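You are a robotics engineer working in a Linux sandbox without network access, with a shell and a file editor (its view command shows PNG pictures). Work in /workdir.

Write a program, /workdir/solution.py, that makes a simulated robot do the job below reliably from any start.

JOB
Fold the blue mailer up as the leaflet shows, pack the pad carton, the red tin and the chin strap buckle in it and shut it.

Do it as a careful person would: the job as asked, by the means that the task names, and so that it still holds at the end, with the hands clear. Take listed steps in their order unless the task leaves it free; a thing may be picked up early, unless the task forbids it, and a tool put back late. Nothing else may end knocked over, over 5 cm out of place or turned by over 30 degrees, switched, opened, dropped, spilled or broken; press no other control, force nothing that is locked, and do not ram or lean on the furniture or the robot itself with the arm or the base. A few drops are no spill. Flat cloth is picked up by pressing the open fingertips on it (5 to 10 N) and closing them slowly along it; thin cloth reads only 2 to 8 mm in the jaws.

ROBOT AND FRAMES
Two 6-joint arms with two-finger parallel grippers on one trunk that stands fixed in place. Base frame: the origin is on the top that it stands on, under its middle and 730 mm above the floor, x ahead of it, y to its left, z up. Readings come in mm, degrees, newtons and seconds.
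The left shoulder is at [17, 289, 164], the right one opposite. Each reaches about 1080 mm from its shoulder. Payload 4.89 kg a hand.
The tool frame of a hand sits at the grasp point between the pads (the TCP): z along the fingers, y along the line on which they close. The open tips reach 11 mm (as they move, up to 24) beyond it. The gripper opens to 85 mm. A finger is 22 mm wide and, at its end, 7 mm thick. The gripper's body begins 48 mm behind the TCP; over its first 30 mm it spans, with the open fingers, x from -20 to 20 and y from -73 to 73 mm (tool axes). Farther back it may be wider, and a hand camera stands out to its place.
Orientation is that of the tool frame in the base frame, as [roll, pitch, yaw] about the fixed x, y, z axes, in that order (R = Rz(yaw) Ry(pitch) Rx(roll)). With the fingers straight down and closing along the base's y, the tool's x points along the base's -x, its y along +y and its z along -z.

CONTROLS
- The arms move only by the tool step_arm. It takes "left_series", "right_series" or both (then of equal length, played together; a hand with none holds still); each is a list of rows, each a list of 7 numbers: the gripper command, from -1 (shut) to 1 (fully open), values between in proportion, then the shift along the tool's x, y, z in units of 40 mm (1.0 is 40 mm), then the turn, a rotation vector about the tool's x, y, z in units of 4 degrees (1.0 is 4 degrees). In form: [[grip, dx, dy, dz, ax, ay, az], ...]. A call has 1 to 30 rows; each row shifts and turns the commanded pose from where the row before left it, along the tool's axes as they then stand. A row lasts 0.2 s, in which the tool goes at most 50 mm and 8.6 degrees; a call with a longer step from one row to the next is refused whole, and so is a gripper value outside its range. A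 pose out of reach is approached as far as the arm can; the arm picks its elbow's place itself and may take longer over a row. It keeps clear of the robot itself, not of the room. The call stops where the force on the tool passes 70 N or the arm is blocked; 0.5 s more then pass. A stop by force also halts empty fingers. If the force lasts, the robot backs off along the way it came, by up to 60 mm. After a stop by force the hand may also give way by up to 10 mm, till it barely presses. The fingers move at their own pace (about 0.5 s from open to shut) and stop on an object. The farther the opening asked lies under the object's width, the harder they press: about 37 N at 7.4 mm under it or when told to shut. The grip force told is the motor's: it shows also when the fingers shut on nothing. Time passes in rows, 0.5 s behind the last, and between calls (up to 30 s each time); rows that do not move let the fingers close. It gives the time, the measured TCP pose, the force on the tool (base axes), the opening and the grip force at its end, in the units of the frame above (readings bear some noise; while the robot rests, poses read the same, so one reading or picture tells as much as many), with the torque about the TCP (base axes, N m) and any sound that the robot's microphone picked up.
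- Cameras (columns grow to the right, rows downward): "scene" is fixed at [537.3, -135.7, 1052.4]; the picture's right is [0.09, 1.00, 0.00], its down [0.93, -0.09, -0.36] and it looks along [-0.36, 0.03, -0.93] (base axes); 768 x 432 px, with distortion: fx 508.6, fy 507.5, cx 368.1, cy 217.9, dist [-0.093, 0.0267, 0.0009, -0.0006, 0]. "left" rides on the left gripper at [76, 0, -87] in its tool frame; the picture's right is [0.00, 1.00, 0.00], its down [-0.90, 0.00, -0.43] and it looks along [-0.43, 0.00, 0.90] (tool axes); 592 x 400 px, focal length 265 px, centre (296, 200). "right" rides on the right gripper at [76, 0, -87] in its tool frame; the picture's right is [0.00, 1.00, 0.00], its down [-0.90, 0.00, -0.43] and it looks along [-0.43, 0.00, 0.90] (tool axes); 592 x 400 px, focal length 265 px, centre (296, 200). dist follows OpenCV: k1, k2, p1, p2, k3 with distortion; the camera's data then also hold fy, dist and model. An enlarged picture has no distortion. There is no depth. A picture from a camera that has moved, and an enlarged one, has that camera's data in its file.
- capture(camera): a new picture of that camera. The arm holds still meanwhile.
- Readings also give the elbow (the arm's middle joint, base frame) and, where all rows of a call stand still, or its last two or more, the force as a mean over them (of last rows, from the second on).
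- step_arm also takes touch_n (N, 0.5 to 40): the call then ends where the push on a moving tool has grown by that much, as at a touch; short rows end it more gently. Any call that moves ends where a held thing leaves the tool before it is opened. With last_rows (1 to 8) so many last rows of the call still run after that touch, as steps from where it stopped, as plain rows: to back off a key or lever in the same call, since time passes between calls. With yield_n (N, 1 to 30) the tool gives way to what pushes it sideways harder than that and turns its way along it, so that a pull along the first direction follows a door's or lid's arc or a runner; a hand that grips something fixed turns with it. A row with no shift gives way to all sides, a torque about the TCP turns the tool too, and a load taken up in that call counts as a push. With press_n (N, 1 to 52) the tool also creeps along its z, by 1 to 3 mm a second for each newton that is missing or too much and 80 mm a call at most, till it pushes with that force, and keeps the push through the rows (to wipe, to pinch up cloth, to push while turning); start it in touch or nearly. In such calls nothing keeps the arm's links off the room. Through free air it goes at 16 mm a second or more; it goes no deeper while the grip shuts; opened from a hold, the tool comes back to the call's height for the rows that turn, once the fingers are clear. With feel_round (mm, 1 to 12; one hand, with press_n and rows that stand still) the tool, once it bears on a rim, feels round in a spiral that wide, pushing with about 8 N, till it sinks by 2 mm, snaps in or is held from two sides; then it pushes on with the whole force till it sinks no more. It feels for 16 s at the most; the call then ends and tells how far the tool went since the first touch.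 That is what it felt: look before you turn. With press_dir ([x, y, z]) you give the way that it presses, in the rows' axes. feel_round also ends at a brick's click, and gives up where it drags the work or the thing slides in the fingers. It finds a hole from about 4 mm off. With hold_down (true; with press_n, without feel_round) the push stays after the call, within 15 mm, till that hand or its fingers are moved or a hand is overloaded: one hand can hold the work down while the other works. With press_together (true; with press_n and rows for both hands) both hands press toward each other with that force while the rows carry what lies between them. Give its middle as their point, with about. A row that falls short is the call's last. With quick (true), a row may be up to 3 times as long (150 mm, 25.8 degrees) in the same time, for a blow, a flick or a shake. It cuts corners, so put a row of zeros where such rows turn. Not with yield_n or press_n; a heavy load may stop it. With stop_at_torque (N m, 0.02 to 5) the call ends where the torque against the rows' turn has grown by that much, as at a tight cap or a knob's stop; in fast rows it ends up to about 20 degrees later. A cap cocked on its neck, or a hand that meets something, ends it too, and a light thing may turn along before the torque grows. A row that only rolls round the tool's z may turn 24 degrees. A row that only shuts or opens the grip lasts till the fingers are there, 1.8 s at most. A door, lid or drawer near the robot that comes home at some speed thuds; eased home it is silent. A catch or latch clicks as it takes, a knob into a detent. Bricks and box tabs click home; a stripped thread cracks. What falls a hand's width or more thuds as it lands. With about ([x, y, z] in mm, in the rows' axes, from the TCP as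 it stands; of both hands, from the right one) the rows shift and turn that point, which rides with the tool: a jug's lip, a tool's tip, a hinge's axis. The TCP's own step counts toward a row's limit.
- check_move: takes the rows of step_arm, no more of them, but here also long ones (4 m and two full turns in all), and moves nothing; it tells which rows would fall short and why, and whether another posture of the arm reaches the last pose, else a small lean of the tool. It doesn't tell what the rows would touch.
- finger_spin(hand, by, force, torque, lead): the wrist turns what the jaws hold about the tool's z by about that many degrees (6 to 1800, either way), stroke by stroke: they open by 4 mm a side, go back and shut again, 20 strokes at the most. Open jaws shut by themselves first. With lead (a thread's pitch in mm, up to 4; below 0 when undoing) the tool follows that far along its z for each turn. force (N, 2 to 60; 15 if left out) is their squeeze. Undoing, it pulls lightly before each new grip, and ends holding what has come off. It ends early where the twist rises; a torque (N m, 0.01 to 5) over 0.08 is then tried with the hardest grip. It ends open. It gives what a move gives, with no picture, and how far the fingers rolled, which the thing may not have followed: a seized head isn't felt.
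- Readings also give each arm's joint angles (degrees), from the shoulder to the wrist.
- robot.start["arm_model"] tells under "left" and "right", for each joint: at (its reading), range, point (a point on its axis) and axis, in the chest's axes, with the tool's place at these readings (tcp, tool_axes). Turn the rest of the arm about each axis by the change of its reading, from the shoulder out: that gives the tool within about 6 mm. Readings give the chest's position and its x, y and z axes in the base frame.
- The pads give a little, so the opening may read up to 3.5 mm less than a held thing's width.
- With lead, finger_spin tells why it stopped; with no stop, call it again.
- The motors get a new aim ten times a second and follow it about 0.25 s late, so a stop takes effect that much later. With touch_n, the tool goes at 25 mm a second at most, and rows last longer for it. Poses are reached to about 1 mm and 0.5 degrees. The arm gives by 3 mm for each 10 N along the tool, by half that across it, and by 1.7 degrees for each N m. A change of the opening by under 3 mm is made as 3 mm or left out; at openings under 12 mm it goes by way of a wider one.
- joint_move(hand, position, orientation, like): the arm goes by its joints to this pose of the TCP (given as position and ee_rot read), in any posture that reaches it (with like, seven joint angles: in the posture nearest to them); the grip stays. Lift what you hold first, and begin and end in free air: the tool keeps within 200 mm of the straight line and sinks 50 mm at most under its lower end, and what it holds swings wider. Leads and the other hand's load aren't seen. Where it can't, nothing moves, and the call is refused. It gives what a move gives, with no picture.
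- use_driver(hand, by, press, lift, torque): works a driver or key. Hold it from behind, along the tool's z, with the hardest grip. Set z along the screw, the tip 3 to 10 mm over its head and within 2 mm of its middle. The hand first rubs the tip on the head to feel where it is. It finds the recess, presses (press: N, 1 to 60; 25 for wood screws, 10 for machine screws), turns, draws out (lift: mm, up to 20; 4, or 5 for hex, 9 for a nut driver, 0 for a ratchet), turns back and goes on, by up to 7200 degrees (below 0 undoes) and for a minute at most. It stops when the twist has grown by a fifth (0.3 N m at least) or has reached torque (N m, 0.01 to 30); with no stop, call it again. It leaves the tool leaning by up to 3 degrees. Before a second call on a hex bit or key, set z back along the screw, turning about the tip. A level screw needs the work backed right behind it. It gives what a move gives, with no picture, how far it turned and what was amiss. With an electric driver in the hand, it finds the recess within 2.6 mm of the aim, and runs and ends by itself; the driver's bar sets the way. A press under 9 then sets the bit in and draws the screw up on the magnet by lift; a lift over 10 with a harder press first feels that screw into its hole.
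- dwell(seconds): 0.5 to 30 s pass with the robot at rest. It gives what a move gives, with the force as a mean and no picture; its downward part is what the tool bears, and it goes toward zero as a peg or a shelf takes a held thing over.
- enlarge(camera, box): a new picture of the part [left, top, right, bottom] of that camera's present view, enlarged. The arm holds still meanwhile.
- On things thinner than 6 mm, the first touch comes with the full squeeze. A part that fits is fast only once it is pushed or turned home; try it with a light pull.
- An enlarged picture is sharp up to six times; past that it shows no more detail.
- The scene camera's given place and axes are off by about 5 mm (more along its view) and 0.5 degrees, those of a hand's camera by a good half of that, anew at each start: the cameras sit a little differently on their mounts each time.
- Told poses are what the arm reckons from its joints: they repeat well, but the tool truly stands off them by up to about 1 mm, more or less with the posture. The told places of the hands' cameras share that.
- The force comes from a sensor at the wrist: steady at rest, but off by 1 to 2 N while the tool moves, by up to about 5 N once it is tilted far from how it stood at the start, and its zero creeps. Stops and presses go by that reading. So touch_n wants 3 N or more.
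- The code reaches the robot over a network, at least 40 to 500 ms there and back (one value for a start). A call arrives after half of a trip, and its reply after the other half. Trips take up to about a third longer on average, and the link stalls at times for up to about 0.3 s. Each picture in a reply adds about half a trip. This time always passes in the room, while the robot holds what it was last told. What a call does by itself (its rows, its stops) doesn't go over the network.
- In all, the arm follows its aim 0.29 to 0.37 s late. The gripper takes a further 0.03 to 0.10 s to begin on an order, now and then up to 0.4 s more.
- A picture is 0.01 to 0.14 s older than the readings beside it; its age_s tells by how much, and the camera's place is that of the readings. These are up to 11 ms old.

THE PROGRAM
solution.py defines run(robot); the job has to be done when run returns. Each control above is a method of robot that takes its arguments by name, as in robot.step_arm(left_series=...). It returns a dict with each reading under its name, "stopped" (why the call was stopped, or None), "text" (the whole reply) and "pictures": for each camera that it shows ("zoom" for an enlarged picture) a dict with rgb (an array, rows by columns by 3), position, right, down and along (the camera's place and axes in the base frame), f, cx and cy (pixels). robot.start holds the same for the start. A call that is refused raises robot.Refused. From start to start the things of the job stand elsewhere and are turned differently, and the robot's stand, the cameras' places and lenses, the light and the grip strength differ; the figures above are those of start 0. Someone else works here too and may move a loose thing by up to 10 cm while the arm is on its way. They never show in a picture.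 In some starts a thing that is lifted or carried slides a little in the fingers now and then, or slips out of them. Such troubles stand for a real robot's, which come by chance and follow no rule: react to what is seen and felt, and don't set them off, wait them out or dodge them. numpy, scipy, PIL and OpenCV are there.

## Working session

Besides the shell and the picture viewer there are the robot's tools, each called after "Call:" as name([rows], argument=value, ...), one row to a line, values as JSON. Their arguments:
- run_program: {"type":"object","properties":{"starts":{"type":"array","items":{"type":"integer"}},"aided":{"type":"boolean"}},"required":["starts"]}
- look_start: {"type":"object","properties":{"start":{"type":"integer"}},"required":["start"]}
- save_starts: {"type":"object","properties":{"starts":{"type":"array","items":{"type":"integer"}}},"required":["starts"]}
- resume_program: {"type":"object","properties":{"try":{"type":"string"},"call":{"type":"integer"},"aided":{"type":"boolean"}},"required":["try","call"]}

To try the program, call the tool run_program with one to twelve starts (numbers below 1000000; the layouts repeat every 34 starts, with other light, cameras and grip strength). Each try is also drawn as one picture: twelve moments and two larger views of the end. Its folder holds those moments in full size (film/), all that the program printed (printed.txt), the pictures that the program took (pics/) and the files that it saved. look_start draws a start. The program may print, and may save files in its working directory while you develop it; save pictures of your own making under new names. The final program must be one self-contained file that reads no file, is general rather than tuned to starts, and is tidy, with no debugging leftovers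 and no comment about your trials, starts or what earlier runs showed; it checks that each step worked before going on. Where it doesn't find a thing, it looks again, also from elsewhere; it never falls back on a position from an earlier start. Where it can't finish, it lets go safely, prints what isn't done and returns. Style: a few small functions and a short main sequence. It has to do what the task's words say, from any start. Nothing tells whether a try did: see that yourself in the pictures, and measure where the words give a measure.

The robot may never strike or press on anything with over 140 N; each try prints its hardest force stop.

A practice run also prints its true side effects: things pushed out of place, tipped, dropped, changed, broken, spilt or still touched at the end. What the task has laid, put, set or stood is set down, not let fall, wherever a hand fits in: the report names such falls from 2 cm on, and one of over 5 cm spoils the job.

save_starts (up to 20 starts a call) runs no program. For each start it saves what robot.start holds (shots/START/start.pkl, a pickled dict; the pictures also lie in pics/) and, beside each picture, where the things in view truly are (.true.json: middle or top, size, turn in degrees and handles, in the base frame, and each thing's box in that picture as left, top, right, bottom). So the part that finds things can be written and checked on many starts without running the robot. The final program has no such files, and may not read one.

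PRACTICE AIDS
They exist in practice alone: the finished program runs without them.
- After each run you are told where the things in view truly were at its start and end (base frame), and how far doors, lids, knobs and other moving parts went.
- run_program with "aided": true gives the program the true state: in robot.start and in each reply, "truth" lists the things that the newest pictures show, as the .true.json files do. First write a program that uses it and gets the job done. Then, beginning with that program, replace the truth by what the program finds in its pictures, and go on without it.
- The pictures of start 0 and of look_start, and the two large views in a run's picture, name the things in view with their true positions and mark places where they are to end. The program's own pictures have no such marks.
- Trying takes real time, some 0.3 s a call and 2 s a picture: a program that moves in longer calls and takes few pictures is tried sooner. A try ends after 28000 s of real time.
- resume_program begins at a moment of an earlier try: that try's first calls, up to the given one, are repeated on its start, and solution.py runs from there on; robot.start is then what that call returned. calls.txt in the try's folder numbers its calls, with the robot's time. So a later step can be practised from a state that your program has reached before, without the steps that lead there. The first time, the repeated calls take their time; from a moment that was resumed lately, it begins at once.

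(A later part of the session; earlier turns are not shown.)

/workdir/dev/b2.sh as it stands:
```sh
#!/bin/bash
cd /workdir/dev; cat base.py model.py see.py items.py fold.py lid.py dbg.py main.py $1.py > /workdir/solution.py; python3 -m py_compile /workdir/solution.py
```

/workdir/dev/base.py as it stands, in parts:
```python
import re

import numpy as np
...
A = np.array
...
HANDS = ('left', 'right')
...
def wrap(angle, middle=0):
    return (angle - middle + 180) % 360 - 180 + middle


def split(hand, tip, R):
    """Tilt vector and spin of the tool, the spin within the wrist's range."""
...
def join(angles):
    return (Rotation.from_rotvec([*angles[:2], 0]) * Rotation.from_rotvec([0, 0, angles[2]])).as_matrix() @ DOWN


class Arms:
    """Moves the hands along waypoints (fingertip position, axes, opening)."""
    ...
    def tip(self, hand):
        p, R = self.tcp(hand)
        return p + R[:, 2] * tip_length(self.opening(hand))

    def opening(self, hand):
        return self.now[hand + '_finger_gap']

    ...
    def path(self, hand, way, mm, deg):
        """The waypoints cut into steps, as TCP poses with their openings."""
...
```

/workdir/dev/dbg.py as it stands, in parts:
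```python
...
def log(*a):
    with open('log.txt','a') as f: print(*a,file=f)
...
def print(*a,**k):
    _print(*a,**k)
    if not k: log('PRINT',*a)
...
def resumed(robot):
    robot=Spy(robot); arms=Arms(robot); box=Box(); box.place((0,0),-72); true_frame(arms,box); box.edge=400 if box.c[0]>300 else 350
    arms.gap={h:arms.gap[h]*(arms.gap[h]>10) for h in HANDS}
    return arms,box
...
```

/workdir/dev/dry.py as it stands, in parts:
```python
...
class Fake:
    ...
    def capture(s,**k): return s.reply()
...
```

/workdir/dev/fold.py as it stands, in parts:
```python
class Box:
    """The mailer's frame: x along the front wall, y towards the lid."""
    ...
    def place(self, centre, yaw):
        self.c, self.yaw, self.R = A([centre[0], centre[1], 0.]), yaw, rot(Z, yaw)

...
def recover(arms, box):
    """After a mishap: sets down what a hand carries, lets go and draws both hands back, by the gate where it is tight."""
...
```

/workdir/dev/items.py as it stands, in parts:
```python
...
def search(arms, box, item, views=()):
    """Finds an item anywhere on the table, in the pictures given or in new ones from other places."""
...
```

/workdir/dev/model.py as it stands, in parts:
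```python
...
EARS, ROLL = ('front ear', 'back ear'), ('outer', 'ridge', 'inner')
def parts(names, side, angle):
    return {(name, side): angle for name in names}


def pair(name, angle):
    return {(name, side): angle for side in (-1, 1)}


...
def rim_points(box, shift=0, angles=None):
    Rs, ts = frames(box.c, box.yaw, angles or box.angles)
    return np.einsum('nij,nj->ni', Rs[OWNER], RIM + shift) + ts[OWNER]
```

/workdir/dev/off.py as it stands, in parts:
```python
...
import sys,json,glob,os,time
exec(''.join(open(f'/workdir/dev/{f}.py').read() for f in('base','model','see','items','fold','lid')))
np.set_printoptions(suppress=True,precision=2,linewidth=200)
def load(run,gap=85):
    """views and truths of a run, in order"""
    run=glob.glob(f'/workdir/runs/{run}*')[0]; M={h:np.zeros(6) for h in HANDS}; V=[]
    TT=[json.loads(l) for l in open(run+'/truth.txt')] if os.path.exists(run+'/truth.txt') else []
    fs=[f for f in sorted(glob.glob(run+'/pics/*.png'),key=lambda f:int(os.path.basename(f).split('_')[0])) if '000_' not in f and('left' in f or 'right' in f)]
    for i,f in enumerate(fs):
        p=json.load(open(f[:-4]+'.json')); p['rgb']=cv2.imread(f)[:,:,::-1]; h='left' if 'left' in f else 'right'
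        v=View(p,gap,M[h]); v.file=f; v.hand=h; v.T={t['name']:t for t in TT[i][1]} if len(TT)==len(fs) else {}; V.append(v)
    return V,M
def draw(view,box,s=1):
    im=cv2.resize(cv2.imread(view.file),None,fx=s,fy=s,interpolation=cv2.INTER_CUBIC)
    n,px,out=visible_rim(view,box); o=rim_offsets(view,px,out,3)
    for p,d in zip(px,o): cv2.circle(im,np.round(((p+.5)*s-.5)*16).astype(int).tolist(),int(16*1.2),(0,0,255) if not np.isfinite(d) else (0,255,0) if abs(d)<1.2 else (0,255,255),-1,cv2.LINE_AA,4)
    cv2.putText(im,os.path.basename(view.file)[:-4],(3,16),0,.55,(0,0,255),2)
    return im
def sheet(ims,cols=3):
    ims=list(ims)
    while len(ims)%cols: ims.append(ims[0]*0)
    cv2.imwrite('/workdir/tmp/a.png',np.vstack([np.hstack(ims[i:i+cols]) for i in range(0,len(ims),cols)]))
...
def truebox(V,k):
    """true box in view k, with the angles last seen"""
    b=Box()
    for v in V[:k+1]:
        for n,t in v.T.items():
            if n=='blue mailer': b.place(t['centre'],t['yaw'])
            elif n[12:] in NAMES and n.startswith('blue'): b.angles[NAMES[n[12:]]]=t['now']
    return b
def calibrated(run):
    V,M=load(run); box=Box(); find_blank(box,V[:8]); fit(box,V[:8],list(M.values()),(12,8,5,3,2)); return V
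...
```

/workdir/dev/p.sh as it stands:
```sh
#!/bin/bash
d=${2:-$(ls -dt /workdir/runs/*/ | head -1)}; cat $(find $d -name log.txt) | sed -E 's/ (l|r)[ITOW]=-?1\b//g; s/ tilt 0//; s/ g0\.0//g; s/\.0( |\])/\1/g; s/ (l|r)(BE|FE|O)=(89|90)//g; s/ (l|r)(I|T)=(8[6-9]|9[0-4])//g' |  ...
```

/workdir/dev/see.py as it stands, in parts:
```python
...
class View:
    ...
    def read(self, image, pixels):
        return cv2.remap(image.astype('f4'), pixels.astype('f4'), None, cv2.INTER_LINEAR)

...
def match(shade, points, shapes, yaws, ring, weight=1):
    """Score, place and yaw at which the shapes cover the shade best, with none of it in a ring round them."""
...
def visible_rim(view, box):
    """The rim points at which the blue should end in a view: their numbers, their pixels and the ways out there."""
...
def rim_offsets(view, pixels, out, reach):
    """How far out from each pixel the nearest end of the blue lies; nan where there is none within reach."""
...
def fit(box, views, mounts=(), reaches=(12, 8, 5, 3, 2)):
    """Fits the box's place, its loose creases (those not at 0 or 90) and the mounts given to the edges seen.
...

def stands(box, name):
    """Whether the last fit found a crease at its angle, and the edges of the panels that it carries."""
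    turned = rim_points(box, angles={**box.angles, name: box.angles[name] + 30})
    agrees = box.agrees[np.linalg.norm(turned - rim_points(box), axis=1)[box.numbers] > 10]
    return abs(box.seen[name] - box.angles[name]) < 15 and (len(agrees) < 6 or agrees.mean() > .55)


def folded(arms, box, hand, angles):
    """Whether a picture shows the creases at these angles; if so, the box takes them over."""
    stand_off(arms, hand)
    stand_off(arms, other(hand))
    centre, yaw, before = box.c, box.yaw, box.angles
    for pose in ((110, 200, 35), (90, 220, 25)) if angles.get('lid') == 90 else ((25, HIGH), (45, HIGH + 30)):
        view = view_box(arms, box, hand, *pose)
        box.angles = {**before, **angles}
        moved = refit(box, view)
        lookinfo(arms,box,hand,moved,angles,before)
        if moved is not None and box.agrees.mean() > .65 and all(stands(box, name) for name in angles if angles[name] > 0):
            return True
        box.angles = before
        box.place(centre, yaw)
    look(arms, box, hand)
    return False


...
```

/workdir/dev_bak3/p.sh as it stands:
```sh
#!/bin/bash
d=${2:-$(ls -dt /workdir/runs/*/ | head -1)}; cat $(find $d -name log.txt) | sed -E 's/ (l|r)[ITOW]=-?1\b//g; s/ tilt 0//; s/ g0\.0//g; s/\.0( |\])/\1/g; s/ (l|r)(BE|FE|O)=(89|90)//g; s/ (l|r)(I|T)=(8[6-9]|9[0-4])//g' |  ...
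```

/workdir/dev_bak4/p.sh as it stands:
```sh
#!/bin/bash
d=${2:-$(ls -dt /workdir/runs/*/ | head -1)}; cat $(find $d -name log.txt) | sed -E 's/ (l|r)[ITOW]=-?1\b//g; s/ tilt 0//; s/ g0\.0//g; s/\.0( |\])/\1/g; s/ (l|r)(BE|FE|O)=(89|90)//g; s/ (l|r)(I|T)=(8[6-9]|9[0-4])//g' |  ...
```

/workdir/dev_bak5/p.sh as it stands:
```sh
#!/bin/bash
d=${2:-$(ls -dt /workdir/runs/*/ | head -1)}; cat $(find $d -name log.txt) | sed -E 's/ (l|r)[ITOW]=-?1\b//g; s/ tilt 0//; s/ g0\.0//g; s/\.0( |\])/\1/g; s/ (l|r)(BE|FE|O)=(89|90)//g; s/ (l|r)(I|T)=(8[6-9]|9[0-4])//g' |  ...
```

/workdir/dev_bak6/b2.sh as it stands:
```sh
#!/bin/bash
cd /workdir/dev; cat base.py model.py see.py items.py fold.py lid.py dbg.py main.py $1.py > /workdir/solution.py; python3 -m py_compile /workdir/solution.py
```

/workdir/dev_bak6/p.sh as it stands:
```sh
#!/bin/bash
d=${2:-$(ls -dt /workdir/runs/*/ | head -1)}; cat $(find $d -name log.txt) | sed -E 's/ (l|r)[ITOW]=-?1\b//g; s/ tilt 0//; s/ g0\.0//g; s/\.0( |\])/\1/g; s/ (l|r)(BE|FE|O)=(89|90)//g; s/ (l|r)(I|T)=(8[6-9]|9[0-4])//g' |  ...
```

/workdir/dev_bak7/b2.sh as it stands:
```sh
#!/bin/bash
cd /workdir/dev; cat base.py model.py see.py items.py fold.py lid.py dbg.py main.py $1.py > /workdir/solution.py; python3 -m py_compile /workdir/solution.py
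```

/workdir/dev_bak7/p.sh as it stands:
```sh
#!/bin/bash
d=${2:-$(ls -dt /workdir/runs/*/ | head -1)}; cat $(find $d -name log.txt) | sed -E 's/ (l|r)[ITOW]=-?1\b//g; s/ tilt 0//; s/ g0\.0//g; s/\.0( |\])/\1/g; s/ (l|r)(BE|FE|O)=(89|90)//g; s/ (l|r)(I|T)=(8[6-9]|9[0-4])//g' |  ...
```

```bash
cd /workdir; echo ---235; dev/p.sh 170 runs/064_start235 | grep -v "LOOK\|CHECK\|pinched\|ridge\|rolled" | sed -n '/clearing/,/raising the front/p;/packing the chin/,$p' | head -50; echo ---236; dev/p.sh 170 runs/064_start236 | grep -B8 -A12 "STOP.*70 N"
```

```text
---235
== clearing the way
hold red tin [314 121   0   0  15] 44 [243 260   0  30  15]
  find red tin 0.81 [317 118] 0
#26 gripped 24.2 t=60 l[268.4 53 9] F[-0.1 0.9 -0.3] g44.5 | M[280 -154 2] 71 
  MOVED 27 red tin [318.0, 118.0, 14] 178 -> [244.0, 261.0, 39] -152 0
  MOVED 28 red tin [244.0, 261.0, 39] -152 -> [244.0, 260.0, 27] -152 0
  MOVED 29 red tin [244.0, 260.0, 27] -152 -> [244.0, 260.0, 11] -152 0
   set [245.  260.9   5.4] 44.0
  find red tin 0.82 [247 260] 0
hold chin strap buckle [150. 128.   0. 244.  15.] 37 [ 83. 180.   0. 244.  15.]
  find chin strap buckle 0.71 [148 126] 64.0
#40 gripped 24 t=89 l[219.9 216.7 8.7] F[-0.3 -0 -1] g37.2 | M[280 -154 2] 71 
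  MOVED 41 chin strap buckle [149.0, 128.0, 12] -116 -> [84.0, 182.0, 35] -116 0
  MOVED 42 chin strap buckle [84.0, 182.0, 35] -116 -> [84.0, 182.0, 24] -116 0
  MOVED 43 chin strap buckle [84.0, 182.0, 24] -116 -> [84.0, 182.0, 8] -116 0
   set [ 83.1 180.3   5.2] 37.2
  find chin strap buckle 0.72 [ 83. 180.] 64.0
== raising the front wall
== packing the chin strap buckle
hold chin strap buckle [ 83. 180.   0. 244.  15.] 37 None
  find chin strap buckle 0.72 [ 84. 181.] 62.5
  MOVED 301 chin strap buckle [84.0, 182.0, 8] -116 -> [53.0, 225.0, 8] -117 0
  MOVED 302 chin strap buckle [53.0, 225.0, 8] -117 -> [31.0, 257.0, 8] -117 0
#303 gripped 0.1 t=696 l[-304 -158.3 7.3] F[-0.1 1.1 -0.1] g21.3 | M[327 -61 2] -72
   in box at [-304.6 -157.3] 134.87015881051474
hold chin strap buckle [ 84.  181.    0.  242.5  15. ] 37 None
  find chin strap buckle 0.39 [ 32. 255.] 50.5
   in box at [-390.9 -184.5] 122.87015881051474
hold chin strap buckle [ 32.  255.    0.  140.5 -45. ] 67 [223.  140.    0.   80.5 -45. ]
  find chin strap buckle 0.71 [ 30. 257.] 61.0
  NOTE 316 left hand out of reach, approached as far as the arm can: row 4 (row 4: the arm would meet the robot's body; short by 5 mm and 0 degrees)
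PRINT Interrupted: a pose is out of reach
  find chin strap buckle 0.7 [ 31 255] 61.0
   in box at [-391.1 -183.4] 133.11617393708525
hold chin strap buckle [ 31. 255.   0. 241.  15.] 37 [223. 140.   0. 241.  15.]
  find chin strap buckle 0.71 [ 29 255] 61.0
  NOTE 346 left hand out of reach, approached as far as the arm can: row 6 (row 6: the arm would meet the robot's body; short by 3 mm and 0 degrees)
PRINT Interrupted: a pose is out of reach
  find chin strap buckle 0.7 [ 31 255] 61.0
   in box at [-390.9 -184.3] 133.15655933529592
hold chin strap buckle [ 31. 255.   0. 241.  15.] 37 [223. 140.   0. 241.  15.]
  find chin strap buckle 0.71 [ 29 254] 61.0
  NOTE 376 left hand out of reach, approached as far as the arm can: row 6 (row 6: the arm would meet the robot's body; short by 5 mm and 0 degrees)
PRINT Interrupted: a pose is out of reach
  find chin strap buckle 0.69 [ 31 255] 61.0
   in box at [-390.8 -184.8] 133.2079143608176
hold chin strap buckle [ 31. 255.   0. 241.  15.] 37 [223. 140.   0. 241.  15.]
  find chin strap buckle 0.71 [ 29 254] 61.0
  NOTE 406 left hand out of reach, approached as far as the arm can: row 7 (row 7: the arm would meet the robot's body; short by 5 mm and 0 degrees)
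PRINT Interrupted: a pose is out of reach
---236
  HEARD 181 click, click
#181 rolled t=529 r[92.3 1 12.4] F[-11.3 -7.7 37.5] g9.6 | M[324 -63 2] -73 B=88 F=85 lBE=85 lFE=85 rI=96 rT=84
#186 ridge t=540 r[91.2 1.6 65.5] F[-0.9 -1.1 18.4] | M[324 -62 2] -73 F=86 lBE=85 lFE=85 lid=-1
#194 CHECK r t=556 mv 2.1 0.91/192 err [0.3 -1.3] 0.5 front=88:43/45 back=88:61/73 o=90:16/19 | M[323 -62 2] -73 B=88 lid=-1
== rolling the left wall in
#198 gripped t=567 r[27.4 -57.1 35.7] F[-0.9 -0.6 1.9] g3 | M[324 -62 2] -72 B=88 F=88 lBE=85 lFE=85 lid=-1
  MOVED 199 blue mailer [324.0, -62.0, 2] -72 -> [328.0, -75.0, 69] -72 44
  MOVED 201 blue mailer [328.0, -75.0, 70] -72 -> [325.0, -65.0, 2] -72 1
  STOP 201 stopped in row 15 (right hand): the force on the tool passed its limit at 70 N (the readings are from after the stop); the commanded pose is
PRINT Interrupted: stopped in row 15 (right hand): the force on the tool passed its limit at 70 N (the readings are from after the stop); the commanded pose is now the me
#206 CHECK l t=592 mv 5.8 0.77/125 err [0.2 0.5] -0.2 front=90:31/33 back=90:46/52 lid=-2:41/47 o=90:1/20 | M[322 -68 2] -73 B=89 F=90 lBE=84 lFE=84 lO=19
#208 CHECK l t=595 mv 5.3 0.69/129 err [-0.1 0.9] -0.2 front=90:26/28 back=90:47/60 lid=-1:43/54 o=90:0/21 | M[322 -68 2] -73 B=89 F=90 lBE=84 lFE=84
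#210 LOOK l t=597 mv 5.6 0.79/210 err [-0 0.5] -0.2 | M[322 -68 2] -73 B=89 F=90 lBE=84 lFE=84 lO=19
#215 gripped t=611 r[27.7 -57.2 34.6] F[-0.4 -0.9 2] g3 | M[322 -67 3] -73 tilt 1 B=89 F=90 lBE=84 lFE=84
  MOVED 216 blue mailer [322.0, -67.0, 3] -73 -> [325.0, -76.0, 89] -73 62
  MOVED 218 blue mailer [325.0, -76.0, 89] -73 -> [323.0, -68.0, 3] -73 1
#221 LOOK l t=630 mv 1.7 0.81/216 err [0.4 -0] -0.1 | M[323 -68 3] -73 tilt 1 B=89 F=90 lFE=84
  STOP 229 stopped in row 6 (left hand): the held thing left the tool; the commanded pose is now the measured one
  STOP 231 stopped in row 1 (left hand): the held thing left the tool; the commanded pose is now the measured one
  HEARD 231 click, click
#232 pinched t=665 l[-92.6 -0.4 16.1] F[10.6 -1.3 -0.3] g9.6 | M[323 -65 2] -73 B=89 F=88 lI=99 lT=81
```

```bash
cd /workdir; cat > tmp/t1.py <<'EOF'
import sys; sys.path.insert(0,'/workdir/dev')
from off import *
ims=[]
for run,ns in (('064_start221',(147,149)),('064_start208',None)):
    V=calibrated(run); nums=[int(os.path.basename(v.file).split('_')[0]) for v in V]; print(nums)
    TT=[json.loads(l)[0] for l in open(glob.glob(f'/workdir/runs/{run}*')[0]+'/truth.txt')]
    ks=[TT.index(c) for c in ((116,118) if ns else (213,215))]
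    for k in ks:
        b=truebox(V,k); b.angles={n:(round(a) if abs(a)>3 else 0) for n,a in b.angles.items()}
        if not ns: b.angles.update(parts(EARS+ROLL,-1,90)); b.angles.update(parts(EARS+ROLL,1,90))
        fit(b,[V[k]]); ims.append(draw(V[k],b,1.5)[:480,60:830])
sheet(ims,2)
EOF
python3 tmp/t1.py
```

```text
[4, 6, 9, 11, 14, 16, 19, 21, 30, 41, 52, 64, 74, 107, 119, 147, 149, 151, 168, 170, 172, 175, 184, 210, 212, 215]
[4, 6, 9, 11, 14, 16, 19, 21, 30, 67, 80, 109, 116, 142, 148, 173, 175, 186, 194, 219, 230, 255, 257, 259, 268, 301, 303, 305, 314, 347, 349, 351]
```

View /workdir/tmp/a.png

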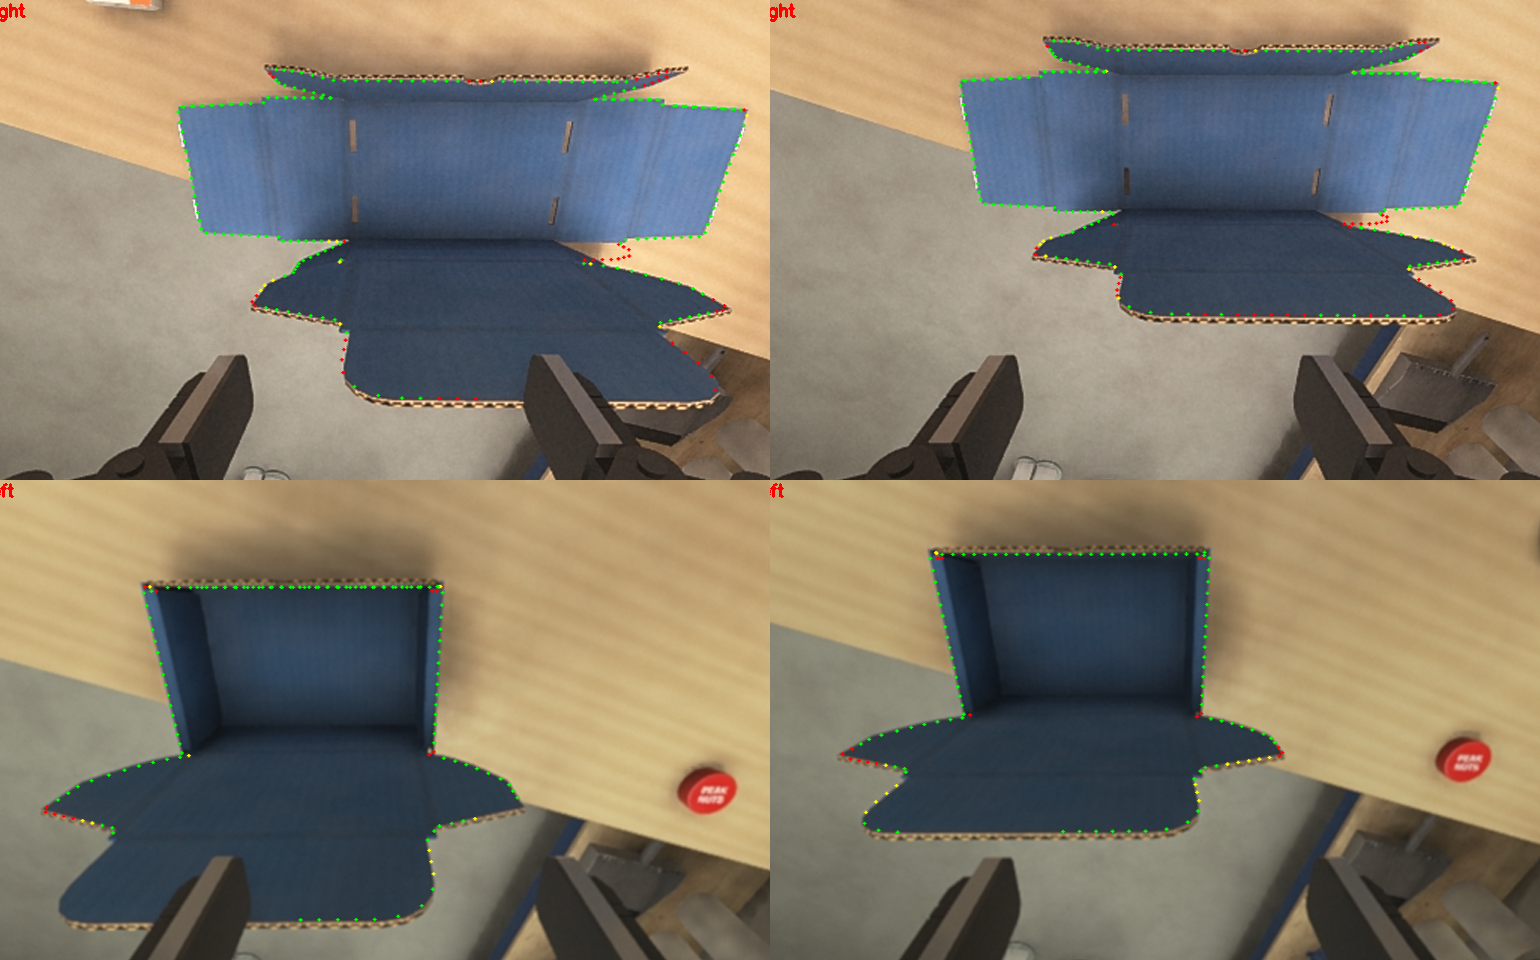

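```bash
cd /workdir; sed -n 119,134p runs/064_start221/calls.txt | tr '\n' '|'; cat > dev/e17.py <<'EOF'

_go=Arms.move
def move(self,ways,*a,**k):
    try:
        return _go(self,ways,*a,**k)
    finally:
        for h in ways: log('   mv',self.robot.n,h[0],f"t={self.now['t']:.0f}",self.tip(h),A(self.now[h+'_ee_rot']),'F',A(self.now[h+'_contact_force']),'q',A(self.now[h+'_joint angles']),'el',A(self.now[h+'_elbow']),'g',self.opening(h))
Arms.move=move
def run(robot):
    arms,box=resumed(robot)
    for h in HANDS: log(h,arms.tip(h),A(arms.now[h+'_ee_rot']),A(arms.now[h+'_joint angles']))
    arms.robot.capture(camera='scene')
    recover(arms,box)
    arms.robot.capture(camera='scene')
EOF
dev/b2.sh e17
```

```text
119 309.4 s step_arm|120 309.6 s capture|121 313.3 s step_arm|122 317.6 s step_arm|123 319.0 s step_arm|124 320.9 s step_arm|125 326.3 s step_arm|126 328.8 s step_arm|127 330.6 s step_arm|128 333.9 s step_arm|129 336.6 s step_arm|130 338.8 s step_arm|131 343.3 s step_arm|132 345.4 s step_arm|133 348.2 s step_arm|134 350.5 s step_arm|
```

Call:
resume_program(try="runs/064_start221", call=125, aided=true)

```text
start 221: the program ran to its end; ended at 339 s after 7 calls; force stops 1, the hardest at 70 N; side effects: spares box right inner is still touched; picture: runs/065_start221/film.png
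truly, at the start (base frame, mm): blue mailer middle [258.0, -18.0, 2.0], turned 94.0 degrees; pad carton middle [251.0, -311.0, 9.0], turned 13.0 degrees; blue mailer inside top [254.0, -19.0, 3.0], turned 94.0 degrees; red tin middle [336.0, 247.0, 9.0], turned 89.0 degrees; chin strap buckle middle [177.0, 287.0, 8.0], turned 32.0 degrees; vice screw bar middle [430.0, 478.0, 216.0], turned to -0.0 degrees (shut 0.0, open 200.0); vice jaw middle [430.0, 553.0, 240.0], slid to -0.0 (shut 0.0, open 80.0); blue mailer left front ear middle [353.0, -127.0, 2.0], turned to -0.0 degrees (shut 90.0, open 0.0); sanding block middle [760.0, 678.0, 185.0], turned -6.0 degrees; blue mailer front wall middle [346.0, -12.0, 2.0], turned to 0.0 degrees (shut 90.0, open 0.0); blue mailer left outer wall middle [267.0, -143.0, 2.0], turned to -0.0 degrees (shut 90.0, open 0.0); blue mailer left wall top middle [269.0, -178.0, 2.0], turned to 0.0 degrees (shut 90.0, open 0.0); blue mailer left inner wall middle [272.0, -212.0, 2.0], turned to 0.0 degrees (shut 90.0, open 0.0)
truly, at the end (base frame, mm): blue mailer middle [327.0, -51.0, 45.0], turned -65.0 degrees; pad carton middle [245.0, -341.0, 9.0], turned 13.0 degrees; blue mailer inside top [331.0, -49.0, 44.0], turned -65.0 degrees; blue mailer left front ear middle [246.0, 18.0, 130.0], turned to -11.3 degrees (shut 90.0, open 0.0); blue mailer right inner wall middle [406.0, -221.0, -6.0], turned to 0.4 degrees (shut 90.0, open 0.0); blue mailer right back ear middle [442.0, -114.0, 5.0], turned to -22.9 degrees (shut 90.0, open 0.0); blue mailer right wall top middle [392.0, -191.0, 4.0], turned to 0.1 degrees (shut 90.0, open 0.0); blue mailer front wall middle [298.0, -80.0, 101.0], turned to 78.3 degrees (shut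 90.0, open 0.0); blue mailer right lid wing middle [489.0, -102.0, 81.0], turned to 22.2 degrees (shut 90.0, open 0.0); blue mailer left outer wall middle [275.0, 59.0, 75.0], turned to -0.9 degrees (shut 90.0, open 0.0); blue mailer right outer wall middle [379.0, -160.0, 13.0], turned to -2.4 degrees (shut 90.0, open 0.0); blue mailer left wall top middle [260.0, 89.0, 83.0], turned to -0.6 degrees (shut 90.0, open 0.0); blue mailer left lid wing middle [407.0, 85.0, 126.0], turned to 0.1 degrees (shut 90.0, open 0.0); blue mailer left inner wall middle [245.0, 119.0, 91.0], turned to 0.4 degrees (shut 90.0, open 0.0); blue mailer left back ear middle [348.0, 84.0, 60.0], turned to -22.9 degrees (shut 90.0, open 0.0); blue mailer lid middle [451.0, -7.0, 100.0], turned to -1.2 degrees (shut 90.0, open 0.0)
truly, parts that move: vice screw bar turns from 0 (shut) to 200 (open) degrees: -0 at the start, -0 to -0 on the way, -0 at the end; vice jaw slides from 0 (shut) to 80 (open) mm: -0 at the start, -0 to -0 on the way, -0 at the end; blue mailer left front ear turns from 90 (shut) to 0 (open) degrees: -0 at the start, -26.4 to -0 on the way, -11.3 at the end; blue mailer front wall turns from 90 (shut) to 0 (open) degrees: 0 at the start, 0 to 146 on the way, 78.3 at the end; blue mailer left outer wall turns from 90 (shut) to 0 (open) degrees: -0 at the start, -0.9 to 0.6 on the way, -0.9 at the end; blue mailer left wall top turns from 90 (shut) to 0 (open) degrees: 0 at the start, -0.8 to 0 on the way, -0.6 at the end; blue mailer left inner wall turns from 90 (shut) to 0 (open) degrees: 0 at the start, 0 to 0.8 on the way, 0.4 at the end; blue mailer right front ear turns from 90 (shut) to 0 (open) degrees: -0 at the start, -26.4 to -0 on the way, -11.4 at the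 end
Drawing the right hand back: stopped in row 7 (right hand): the arm was blocked (upper arm on something outside); the commanded pose is now the measured one
Drawing the right hand back: stopped in row 5 (right hand): the arm was blocked (upper arm on something outside); the commanded pose is now the measured one
Drawing the right hand back: stopped in row 5 (right hand): the arm was blocked (upper arm on something outside); the commanded pose is now the measured one
```

```bash
cd /workdir; cut -c1-210 runs/065_start221/log.txt; ls runs/065_start221/pics
```

```text
left [285.1 -20.7   5.5] [179.7  14.8 107.1] [ 43.3  14.5   0.  134.3 161.8  83.  -28.8]
right [ 483.1 -184.6  -55. ] [ 46.5 -20.7 -93.4] [  2.3  93.3   0.   45.    5.5  71.7 -78.7]
   mv 2 l t=329 [279.   -3.3  71.9] [179.6  14.8 107. ] F [-0.5  0.   0.3] q [ 42.1   2.3   0.  133.6 148.8  82.8 -30. ] el [ 68.  403.  588.9] g 14.8
   mv 3 l t=331 [279.3  -3.5 248.9] [179.9   0.  107.2] F [-0.2  0.7 -1. ] q [ 46.3  -3.7   0.  104.4 100.8  90.1 -26.5] el [ 36.  435.  588.1] g 14.8
  MOVED 4 blue mailer [326.0, -48.0, 2.0] -63.0 -> [327.0, -51.0, 46.0] -65.0 33
  STOP 4 stopped in row 7 (right hand): the arm was blocked (upper arm on something outside); the commanded pose is now the measured one
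   mv 4 r t=333 [ 523.  -204.9  -86.6] [ 48.  -20.7 -93.9] F [ 2.3  6.4 -0.4] q [  0.4 103.9   0.   23.8  -3.1  73.1 -77.2] el [ 472.9 -410.3   62. ] g 14.8
PRINT Drawing the right hand back: stopped in row 7 (right hand): the arm was blocked (upper arm on something outside); the commanded pose is now the measured one
  STOP 5 stopped in row 5 (right hand): the arm was blocked (upper arm on something outside); the commanded pose is now the measured one
  NOTE 5 right hand out of reach, approached as far as the arm can: row 5 (row 5: joint 2 at its end (1 is at the shoulder); short by 16.0 mm and 0.0 degrees)
   mv 5 r t=336 [ 532.5 -204.9  -75. ] [ 48.4 -20.7 -94. ] F [ 2.7  6.4 -0.9] q [  0.4 103.7   0.   21.7  -5.1  73.  -77.1] el [ 472.9 -410.2   62.8] g 30.0
PRINT Drawing the right hand back: stopped in row 5 (right hand): the arm was blocked (upper arm on something outside); the commanded pose is now the measured one
  STOP 6 stopped in row 5 (right hand): the arm was blocked (upper arm on something outside); the commanded pose is now the measured one
  NOTE 6 right hand out of reach, approached as far as the arm can: row 5 (row 5: joint 2 at its end (1 is at the shoulder); short by 18.0 mm and 0.0 degrees)
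   mv 6 r t=339 [ 544.3 -205.5  -62.6] [ 49.1 -20.8 -94.2] F [ 2.7  6.1 -0.4] q [  0.4 103.9   0.   18.3  -7.5  73.  -77. ] el [ 472.1 -410.    61.9] g 44.8
PRINT Drawing the right hand back: stopped in row 5 (right hand): the arm was blocked (upper arm on something outside); the commanded pose is now the measured one
159_scene.json
159_scene.png
165_scene.json
165_scene.png
```

```bash
cd /workdir; cat > tmp/t2.py <<'EOF'
import sys,re,pickle; sys.path.insert(0,'/workdir/dev')
from off import *
STEPS=[{'front': 84, **pair('front ear', -9)},{'back': 89, **pair('back ear', -19)},
 *[{'front': 76, 'back': 79, **parts(EARS, side, 84)} for side in (1,-1)],
 {'front': 88, 'back': 88, **parts(EARS + ROLL, 1, 90)},{'front': 90, 'back': 90, 'lid': -1, **parts(EARS + ROLL, -1, 90)},
 {('wing', -1): 91},{'tuck': 67},{('wing', 1): 91},{'front': 90, 'lid': 90, 'tuck': 90, **pair('wing', 90)}]
def state(i):
    a={}
    for s in STEPS[:i+1]: a.update(s)
    return a
def ev(v,c,yaw,ang,new):
    b=Box(); b.place(c,yaw); b.angles=dict(ang); fit(b,[v]); seen=b.angles
    n,px,out=visible_rim(v,b); res={}
    for R in (1.5,3,4):
        ag=np.abs(rim_offsets(v,px,out,max(R,2)))<R+.01; o={}
        for name in new:
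            if new[name]>0:
                t=rim_points(b,angles={**ang,name:ang[name]+30}); m=np.linalg.norm(t-rim_points(b,angles=ang),axis=1)[n]>10
                o[name]=(abs(seen[name]-ang[name]),ag[m].sum(),m.sum())
        res[R]=(ag.mean(),o)
    return res
out=[]
for run in sys.argv[2:]:
    V=calibrated(run); d=glob.glob(f'/workdir/runs/{run}*')[0]
    TT=[json.loads(l)[0] for l in open(d+'/truth.txt')]
    i=-1
    for l in open(d+'/log.txt'):
        if l.startswith('==') and not re.search('finding|clearing|packing',l): i+=1; first=True
        m=re.match(r'#(\d+) CHECK',l)
        if m:
            k=TT.index(int(m.group(1))); t=truebox(V,k); yaw=wrap(t.yaw,90 if i==0 else -90)
            out.append((run,int(m.group(1)),i,'pos',ev(V[k],t.c,yaw,state(i),STEPS[i])))
            if i+1<len(STEPS) and first: out.append((run,int(m.group(1)),i+1,'neg',ev(V[k],t.c,yaw,state(i+1),STEPS[i+1])))
            first=False
pickle.dump(out,open(sys.argv[1],'wb'))
EOF
R=$(ls runs | grep -E "^(058|064)"); time (python3 tmp/t2.py tmp/s1.pkl $(echo $R | cut -d' ' -f1-10) & python3 tmp/t2.py tmp/s2.pkl $(echo $R | cut -d' ' -f11-); wait)
cat > tmp/t3.py <<'EOF'
import pickle,numpy as np
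D=pickle.load(open('/workdir/tmp/s1.pkl','rb'))+pickle.load(open('/workdir/tmp/s2.pkl','rb'))
def sc(r): return min([a/n if n>=6 else 1 for d,a,n in r[1].values()]+[1])
for i in range(10):
  for kind in('pos','neg'):
    S=[d for d in D if d[2]==i and d[3]==kind]
    if not S: continue
    s=f'{i} {kind} n={len(S)}'
    for R in (1.5,3,4):
        v=sorted(((sc(d[4][R]),d[4][R][0],max(x[0] for x in d[4][R][1].values()),d[0][-3:],d[1]) for d in S),reverse=kind=='neg')
        s+=f' |{R}: '+' '.join(f'{a:.2f}/{b:.2f}' +(f'/{c:.0f}°@{r}#{n}' if R==3 else '') for a,b,c,r,n in v[:3])
    print(s)
EOF
python3 tmp/t3.py
```

```text
0 pos n=19 |1.5: 0.74/0.90 0.76/0.77 0.76/0.88 |3: 0.81/0.82/2°@t21#66 0.82/0.93/1°@221#83 0.85/0.91/1°@209#82 |4: 0.83/0.82 0.94/0.84 0.94/0.85
1 pos n=24 |1.5: 0.32/0.60 0.32/0.54 0.43/0.80 |3: 0.41/0.58/5°@221#173 0.44/0.65/5°@221#175 0.55/0.83/9°@221#137 |4: 0.45/0.60 0.51/0.67 0.62/0.86
1 neg n=19 |1.5: 0.32/0.81 0.09/0.64 0.09/0.73 |3: 0.36/0.84/13°@t58#80 0.13/0.74/4°@235#79 0.13/0.69/0°@219#50 |4: 0.45/0.86 0.15/0.74 0.13/0.69
2 pos n=18 |1.5: 0.70/0.93 0.70/0.95 0.75/0.95 |3: 0.70/0.95/2°@t18#127 0.75/0.95/3°@219#111 0.80/0.95/2°@t25#144 |4: 0.70/0.96 0.75/0.95 0.80/0.96
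2 neg n=19 |1.5: 0.25/0.79 0.25/0.77 0.24/0.78 |3: 0.35/0.81/18°@t10#83 0.32/0.80/18°@t25#116 0.30/0.82/18°@210#99 |4: 0.35/0.82 0.33/0.72 0.32/0.81
3 pos n=19 |1.5: 0.50/0.82 0.65/0.85 0.65/0.88 |3: 0.70/0.88/2°@210#154 0.70/0.89/2°@219#138 0.70/0.89/2°@213#153 |4: 0.70/0.88 0.70/0.90 0.70/0.90
3 neg n=18 |1.5: 0.00/0.83 0.00/0.83 0.00/0.83 |3: 0.00/0.84/3°@209#143 0.00/0.84/8°@210#127 0.00/0.83/3°@t10#111 |4: 0.00/0.84 0.00/0.84 0.00/0.84
4 pos n=18 |1.5: 0.64/0.82 0.66/0.86 0.74/0.87 |3: 0.81/0.91/1°@t21#194 0.83/0.92/0°@232#195 0.84/0.90/0°@t11#193 |4: 0.84/0.91 0.84/0.92 0.84/0.93
4 neg n=18 |1.5: 0.06/0.86 0.06/0.85 0.06/0.85 |3: 0.06/0.88/12°@236#154 0.06/0.87/12°@t26#168 0.06/0.87/13°@235#167 |4: 0.17/0.70 0.11/0.87 0.06/0.89
5 pos n=25 |1.5: 0.00/0.67 0.05/0.74 0.37/0.63 |3: 0.00/0.78/0°@236#208 0.05/0.79/0°@236#206 0.62/0.79/0°@208#256 |4: 0.05/0.78 0.15/0.82 0.70/0.83
5 neg n=18 |1.5: 0.06/0.62 0.06/0.55 0.00/0.61 |3: 0.06/0.71/0°@206#194 0.06/0.68/0°@219#179 0.06/0.66/0°@235#207 |4: 0.06/0.80 0.06/0.80 0.06/0.77
6 pos n=16 |1.5: 0.77/0.82 0.86/0.87 0.88/0.83 |3: 0.86/0.92/2°@236#358 0.88/0.92/1°@t25#327 0.92/0.93/1°@t10#323 |4: 0.88/0.94 0.92/0.96 0.93/0.95
6 neg n=18 |1.5: 0.44/0.88 0.44/0.87 0.44/0.83 |3: 0.67/0.90/4°@t18#227 0.56/0.92/5°@213#226 0.56/0.92/5°@t21#227 |4: 0.78/0.82 0.67/0.93 0.67/0.93
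7 pos n=16 |1.5: 0.83/0.88 0.88/0.86 0.88/0.87 |3: 0.93/0.92/2°@t11#376 0.93/0.93/2°@209#379 0.95/0.92/2°@t25#350 |4: 0.93/0.94 0.95/0.94 0.95/0.94
7 neg n=16 |1.5: 0.13/0.56 0.11/0.70 0.11/0.66 |3: 0.16/0.61/3°@209#356 0.14/0.60/6°@219#324 0.14/0.64/6°@t11#353 |4: 0.18/0.64 0.16/0.67 0.16/0.64
8 pos n=16 |1.5: 0.75/0.91 0.77/0.86 0.77/0.91 |3: 0.83/0.95/2°@t25#372 0.83/0.97/2°@t21#383 0.85/0.95/1°@t11#398 |4: 0.83/0.97 0.83/0.97 0.85/0.96
8 neg n=16 |1.5: 0.56/0.92 0.50/0.92 0.44/0.87 |3: 0.67/0.93/5°@217#363 0.67/0.91/5°@t18#346 0.62/0.94/3°@219#347 |4: 0.78/0.94 0.78/0.94 0.78/0.93
9 pos n=16 |1.5: 0.87/0.89 0.87/0.89 0.87/0.89 |3: 0.91/0.93/0°@t11#430 1.00/0.95/0°@204#414 1.00/0.95/0°@210#448 |4: 1.00/0.95 1.00/0.95 1.00/0.95
9 neg n=16 |1.5: 1.00/0.91 1.00/0.87 1.00/0.86 |3: 1.00/0.93/0°@217#385 1.00/0.90/0°@t18#368 1.00/0.89/0°@232#381 |4: 1.00/0.94 1.00/0.92 1.00/0.91
real	1m32.485s
user	2m50.554s
sys	0m2.803s
```

```bash
cd /workdir; python3 - <<'EOF'
def sub(f,a,b,n=1):
    s=open(f).read(); assert s.count(a)>=1,(f,a); open(f,'w').write(s.replace(a,b) if n==0 else s.replace(a,b,n))
s=open('dev/see.py').read()
i,j=s.index('def stands('),s.index('def folded(')
s=s[:i]+'''def support(box, view, name, angle, unseen):
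    """The share of the edges carried by a crease that show, were it at this angle."""
    trial = copy.copy(box)
    trial.angles = {**box.seen, name: angle}
    numbers, pixels, out = visible_rim(view, trial)
    turned = rim_points(box, angles={**box.seen, name: angle + 30})
    carried = np.linalg.norm(turned - rim_points(trial), axis=1)[numbers] > 10
    return np.isfinite(rim_offsets(view, pixels[carried], out[carried], 3)).mean() if carried.sum() > 5 else unseen


def stands(box, view, name):
    """Whether a crease was seen at its angle, with most of its edges and with more of them than lying flat."""
    shown = support(box, view, name, box.seen[name], .6)
    return abs(box.seen[name] - box.angles[name]) < 15 and shown > max(.55, support(box, view, name, 0, 0))


'''+s[j:]
s=s.replace("box.agrees.mean() > .65 and all(stands(box, name) for","box.agrees.mean() > .55 and all(stands(box, view, name) for")
open('dev/see.py','w').write(s)
sub('dev/base.py','import re\n','import copy\nimport re\n')
EOF
cat > tmp/t2.py <<'EOF'
import sys,re,pickle; sys.path.insert(0,'/workdir/dev')
from off import *
STEPS=[{'front': 84, **pair('front ear', -9)},{'back': 89, **pair('back ear', -19)},
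 *[{'front': 76, 'back': 79, **parts(EARS, side, 84)} for side in (1,-1)],
 {'front': 88, 'back': 88, **parts(EARS + ROLL, 1, 90)},{'front': 90, 'back': 90, 'lid': -1, **parts(EARS + ROLL, -1, 90)},
 {('wing', -1): 91},{'tuck': 67},{('wing', 1): 91},{'front': 90, 'lid': 90, 'tuck': 90, **pair('wing', 90)}]
def state(i):
    a={}
    for s in STEPS[:i+1]: a.update(s)
    return a
def ev(v,c,yaw,ang,new):
    b=Box(); b.place(c,yaw); b.angles=dict(ang); _,ag=fit(b,[v]); b.seen=b.angles; b.angles=ang
    return ag.mean(),{n:(abs(b.seen[n]-ang[n]),support(b,v,n,b.seen[n],.6),support(b,v,n,0,0)) for n in new if new[n]>0}
out=[]
for run in sys.argv[2:]:
    V=calibrated(run); d=glob.glob(f'/workdir/runs/{run}*')[0]
    TT=[json.loads(l)[0] for l in open(d+'/truth.txt')]
    i=-1
    for l in open(d+'/log.txt'):
        if l.startswith('==') and not re.search('finding|clearing|packing',l): i+=1; first=True
        m=re.match(r'#(\d+) CHECK',l)
        if m:
            k=TT.index(int(m.group(1))); t=truebox(V,k); yaw=wrap(t.yaw,90 if i==0 else -90)
            out.append((run,int(m.group(1)),i,'pos',ev(V[k],t.c,yaw,state(i),STEPS[i])))
            if i+1<len(STEPS) and first: out.append((run,int(m.group(1)),i+1,'neg',ev(V[k],t.c,yaw,state(i+1),STEPS[i+1])))
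            first=False
pickle.dump(out,open(sys.argv[1],'wb'))
EOF
R=$(ls runs | grep -E "^(058|064)"); (python3 tmp/t2.py tmp/s1.pkl $(echo $R | cut -d' ' -f1-10) & python3 tmp/t2.py tmp/s2.pkl $(echo $R | cut -d' ' -f11-); wait)
cat > tmp/t3.py <<'EOF'
import pickle,numpy as np
D=pickle.load(open('/workdir/tmp/s1.pkl','rb'))+pickle.load(open('/workdir/tmp/s2.pkl','rb'))
for i in range(10):
  for kind in('pos','neg'):
    S=[d for d in D if d[2]==i and d[3]==kind]
    if not S: continue
    v=sorted(((*min(((s-max(.55,f),str(n),s,f) for n,(dd,s,f) in d[4][1].items())),d[4][0],max(x[0] for x in d[4][1].values()),d[0][-3:],d[1]) for d in S),reverse=kind=='neg')
    print(f'{i} {kind} n={len(S)}',' | '.join(f'{m:.2f} {n} {s:.2f}/{f:.2f} all {b:.2f} {c:.0f}° @{r}#{k}' for m,n,s,f,b,c,r,k in v[:3 if i not in(1,5) or kind=='neg' else 5]).replace("'",""))
EOF
python3 tmp/t3.py
```

```text
0 pos n=19 0.26 front 0.81/0.00 all 0.78 2° @t21#66 | 0.27 front 0.82/0.00 all 0.90 1° @221#83 | 0.30 front 0.85/0.00 all 0.88 1° @209#82
1 pos n=24 -0.12 back 0.43/0.17 all 0.59 5° @221#173 | -0.11 back 0.44/0.14 all 0.63 5° @221#175 | 0.02 back 0.57/0.18 all 0.78 9° @221#137 | 0.06 back 0.61/0.21 all 0.80 9° @221#135 | 0.11 back 0.66/0.11 all 0.81 2° @221#116
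1 neg n=19 -0.55 back 0.08/0.64 all 0.60 1° @t11#66 | -0.56 back 0.36/0.92 all 0.81 13° @t58#80 | -0.59 back 0.06/0.65 all 0.58 0° @t21#66
2 pos n=18 0.15 (front ear, 1) 0.70/0.00 all 0.95 2° @t18#127 | 0.20 (front ear, 1) 0.75/0.00 all 0.95 3° @219#111 | 0.25 (front ear, 1) 0.80/0.00 all 0.93 2° @t25#144
2 neg n=19 -0.20 (front ear, 1) 0.35/0.17 all 0.78 18° @t10#83 | -0.23 (front ear, 1) 0.32/0.33 all 0.76 18° @t25#116 | -0.25 (back ear, 1) 0.30/0.00 all 0.79 18° @t18#99
3 pos n=19 0.15 (front ear, -1) 0.70/0.00 all 0.85 2° @210#154 | 0.15 (front ear, -1) 0.70/0.00 all 0.88 2° @219#138 | 0.15 (front ear, -1) 0.70/0.00 all 0.89 2° @213#153
3 neg n=18 -0.55 (front ear, -1) 0.00/0.29 all 0.83 12° @213#126 | -0.55 (front ear, -1) 0.00/0.14 all 0.83 7° @t18#127 | -0.55 (front ear, -1) 0.00/0.14 all 0.81 4° @208#111
4 pos n=18 0.05 (back ear, 1) 0.60/0.00 all 0.84 1° @204#195 | 0.05 (back ear, 1) 0.60/0.00 all 0.87 1° @t25#212 | 0.05 (back ear, 1) 0.60/0.00 all 0.87 1° @t21#194
4 neg n=18 -0.49 (outer, 1) 0.06/0.52 all 0.86 13° @232#154 | -0.49 (outer, 1) 0.06/0.52 all 0.85 13° @t21#154 | -0.49 (outer, 1) 0.06/0.52 all 0.85 13° @204#154
5 pos n=25 -0.56 (outer, -1) 0.00/0.56 all 0.68 0° @236#208 | -0.51 (outer, -1) 0.05/0.56 all 0.77 0° @236#206 | 0.05 (back ear, -1) 0.60/0.00 all 0.64 0° @208#299 | 0.05 (back ear, -1) 0.60/0.00 all 0.69 0° @208#258 | 0.05 (back ear, -1) 0.60/0.00 all 0.70 0° @208#256
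5 neg n=18 -0.49 (outer, -1) 0.06/0.55 all 0.58 0° @219#179 | -0.49 (outer, -1) 0.06/0.52 all 0.57 0° @210#194 | -0.49 (outer, -1) 0.06/0.48 all 0.58 0° @217#178
6 pos n=16 0.31 (wing, -1) 0.86/0.00 all 0.86 2° @236#358 | 0.32 (wing, -1) 0.88/0.00 all 0.89 1° @t25#327 | 0.37 (wing, -1) 0.92/0.00 all 0.84 1° @t10#323
6 neg n=18 0.23 (wing, -1) 0.78/0.50 all 0.83 4° @235#240 | 0.23 (wing, -1) 0.78/0.31 all 0.83 3° @209#245 | 0.12 (wing, -1) 0.67/0.50 all 0.81 4° @206#227
7 pos n=16 0.38 tuck 0.93/0.00 all 0.87 2° @209#379 | 0.38 tuck 0.93/0.00 all 0.90 2° @t11#376 | 0.40 tuck 0.95/0.00 all 0.88 2° @t25#350
7 neg n=16 -0.41 tuck 0.14/0.00 all 0.58 6° @219#324 | -0.44 tuck 0.11/0.00 all 0.59 4° @210#371 | -0.84 tuck 0.16/1.00 all 0.57 3° @209#356
8 pos n=16 0.28 (wing, 1) 0.83/0.00 all 0.91 2° @t25#372 | 0.28 (wing, 1) 0.83/0.00 all 0.91 2° @t21#383 | 0.30 (wing, 1) 0.85/0.00 all 0.88 1° @t11#398
8 neg n=16 -0.12 (wing, 1) 0.88/1.00 all 0.91 3° @219#347 | -0.22 (wing, 1) 0.78/1.00 all 0.92 5° @217#363 | -0.22 (wing, 1) 0.78/1.00 all 0.90 5° @t18#346
9 pos n=16 0.05 (wing, -1) 0.60/0.00 all 0.89 0° @204#414 | 0.05 (wing, -1) 0.60/0.00 all 0.89 0° @t25#404 | 0.05 (wing, -1) 0.60/0.00 all 0.90 0° @t10#400
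9 neg n=16 0.05 (wing, -1) 0.60/0.00 all 0.91 0° @217#385 | 0.05 (wing, -1) 0.60/0.00 all 0.88 0° @232#381 | 0.05 (wing, -1) 0.60/0.00 all 0.86 0° @236#403
```

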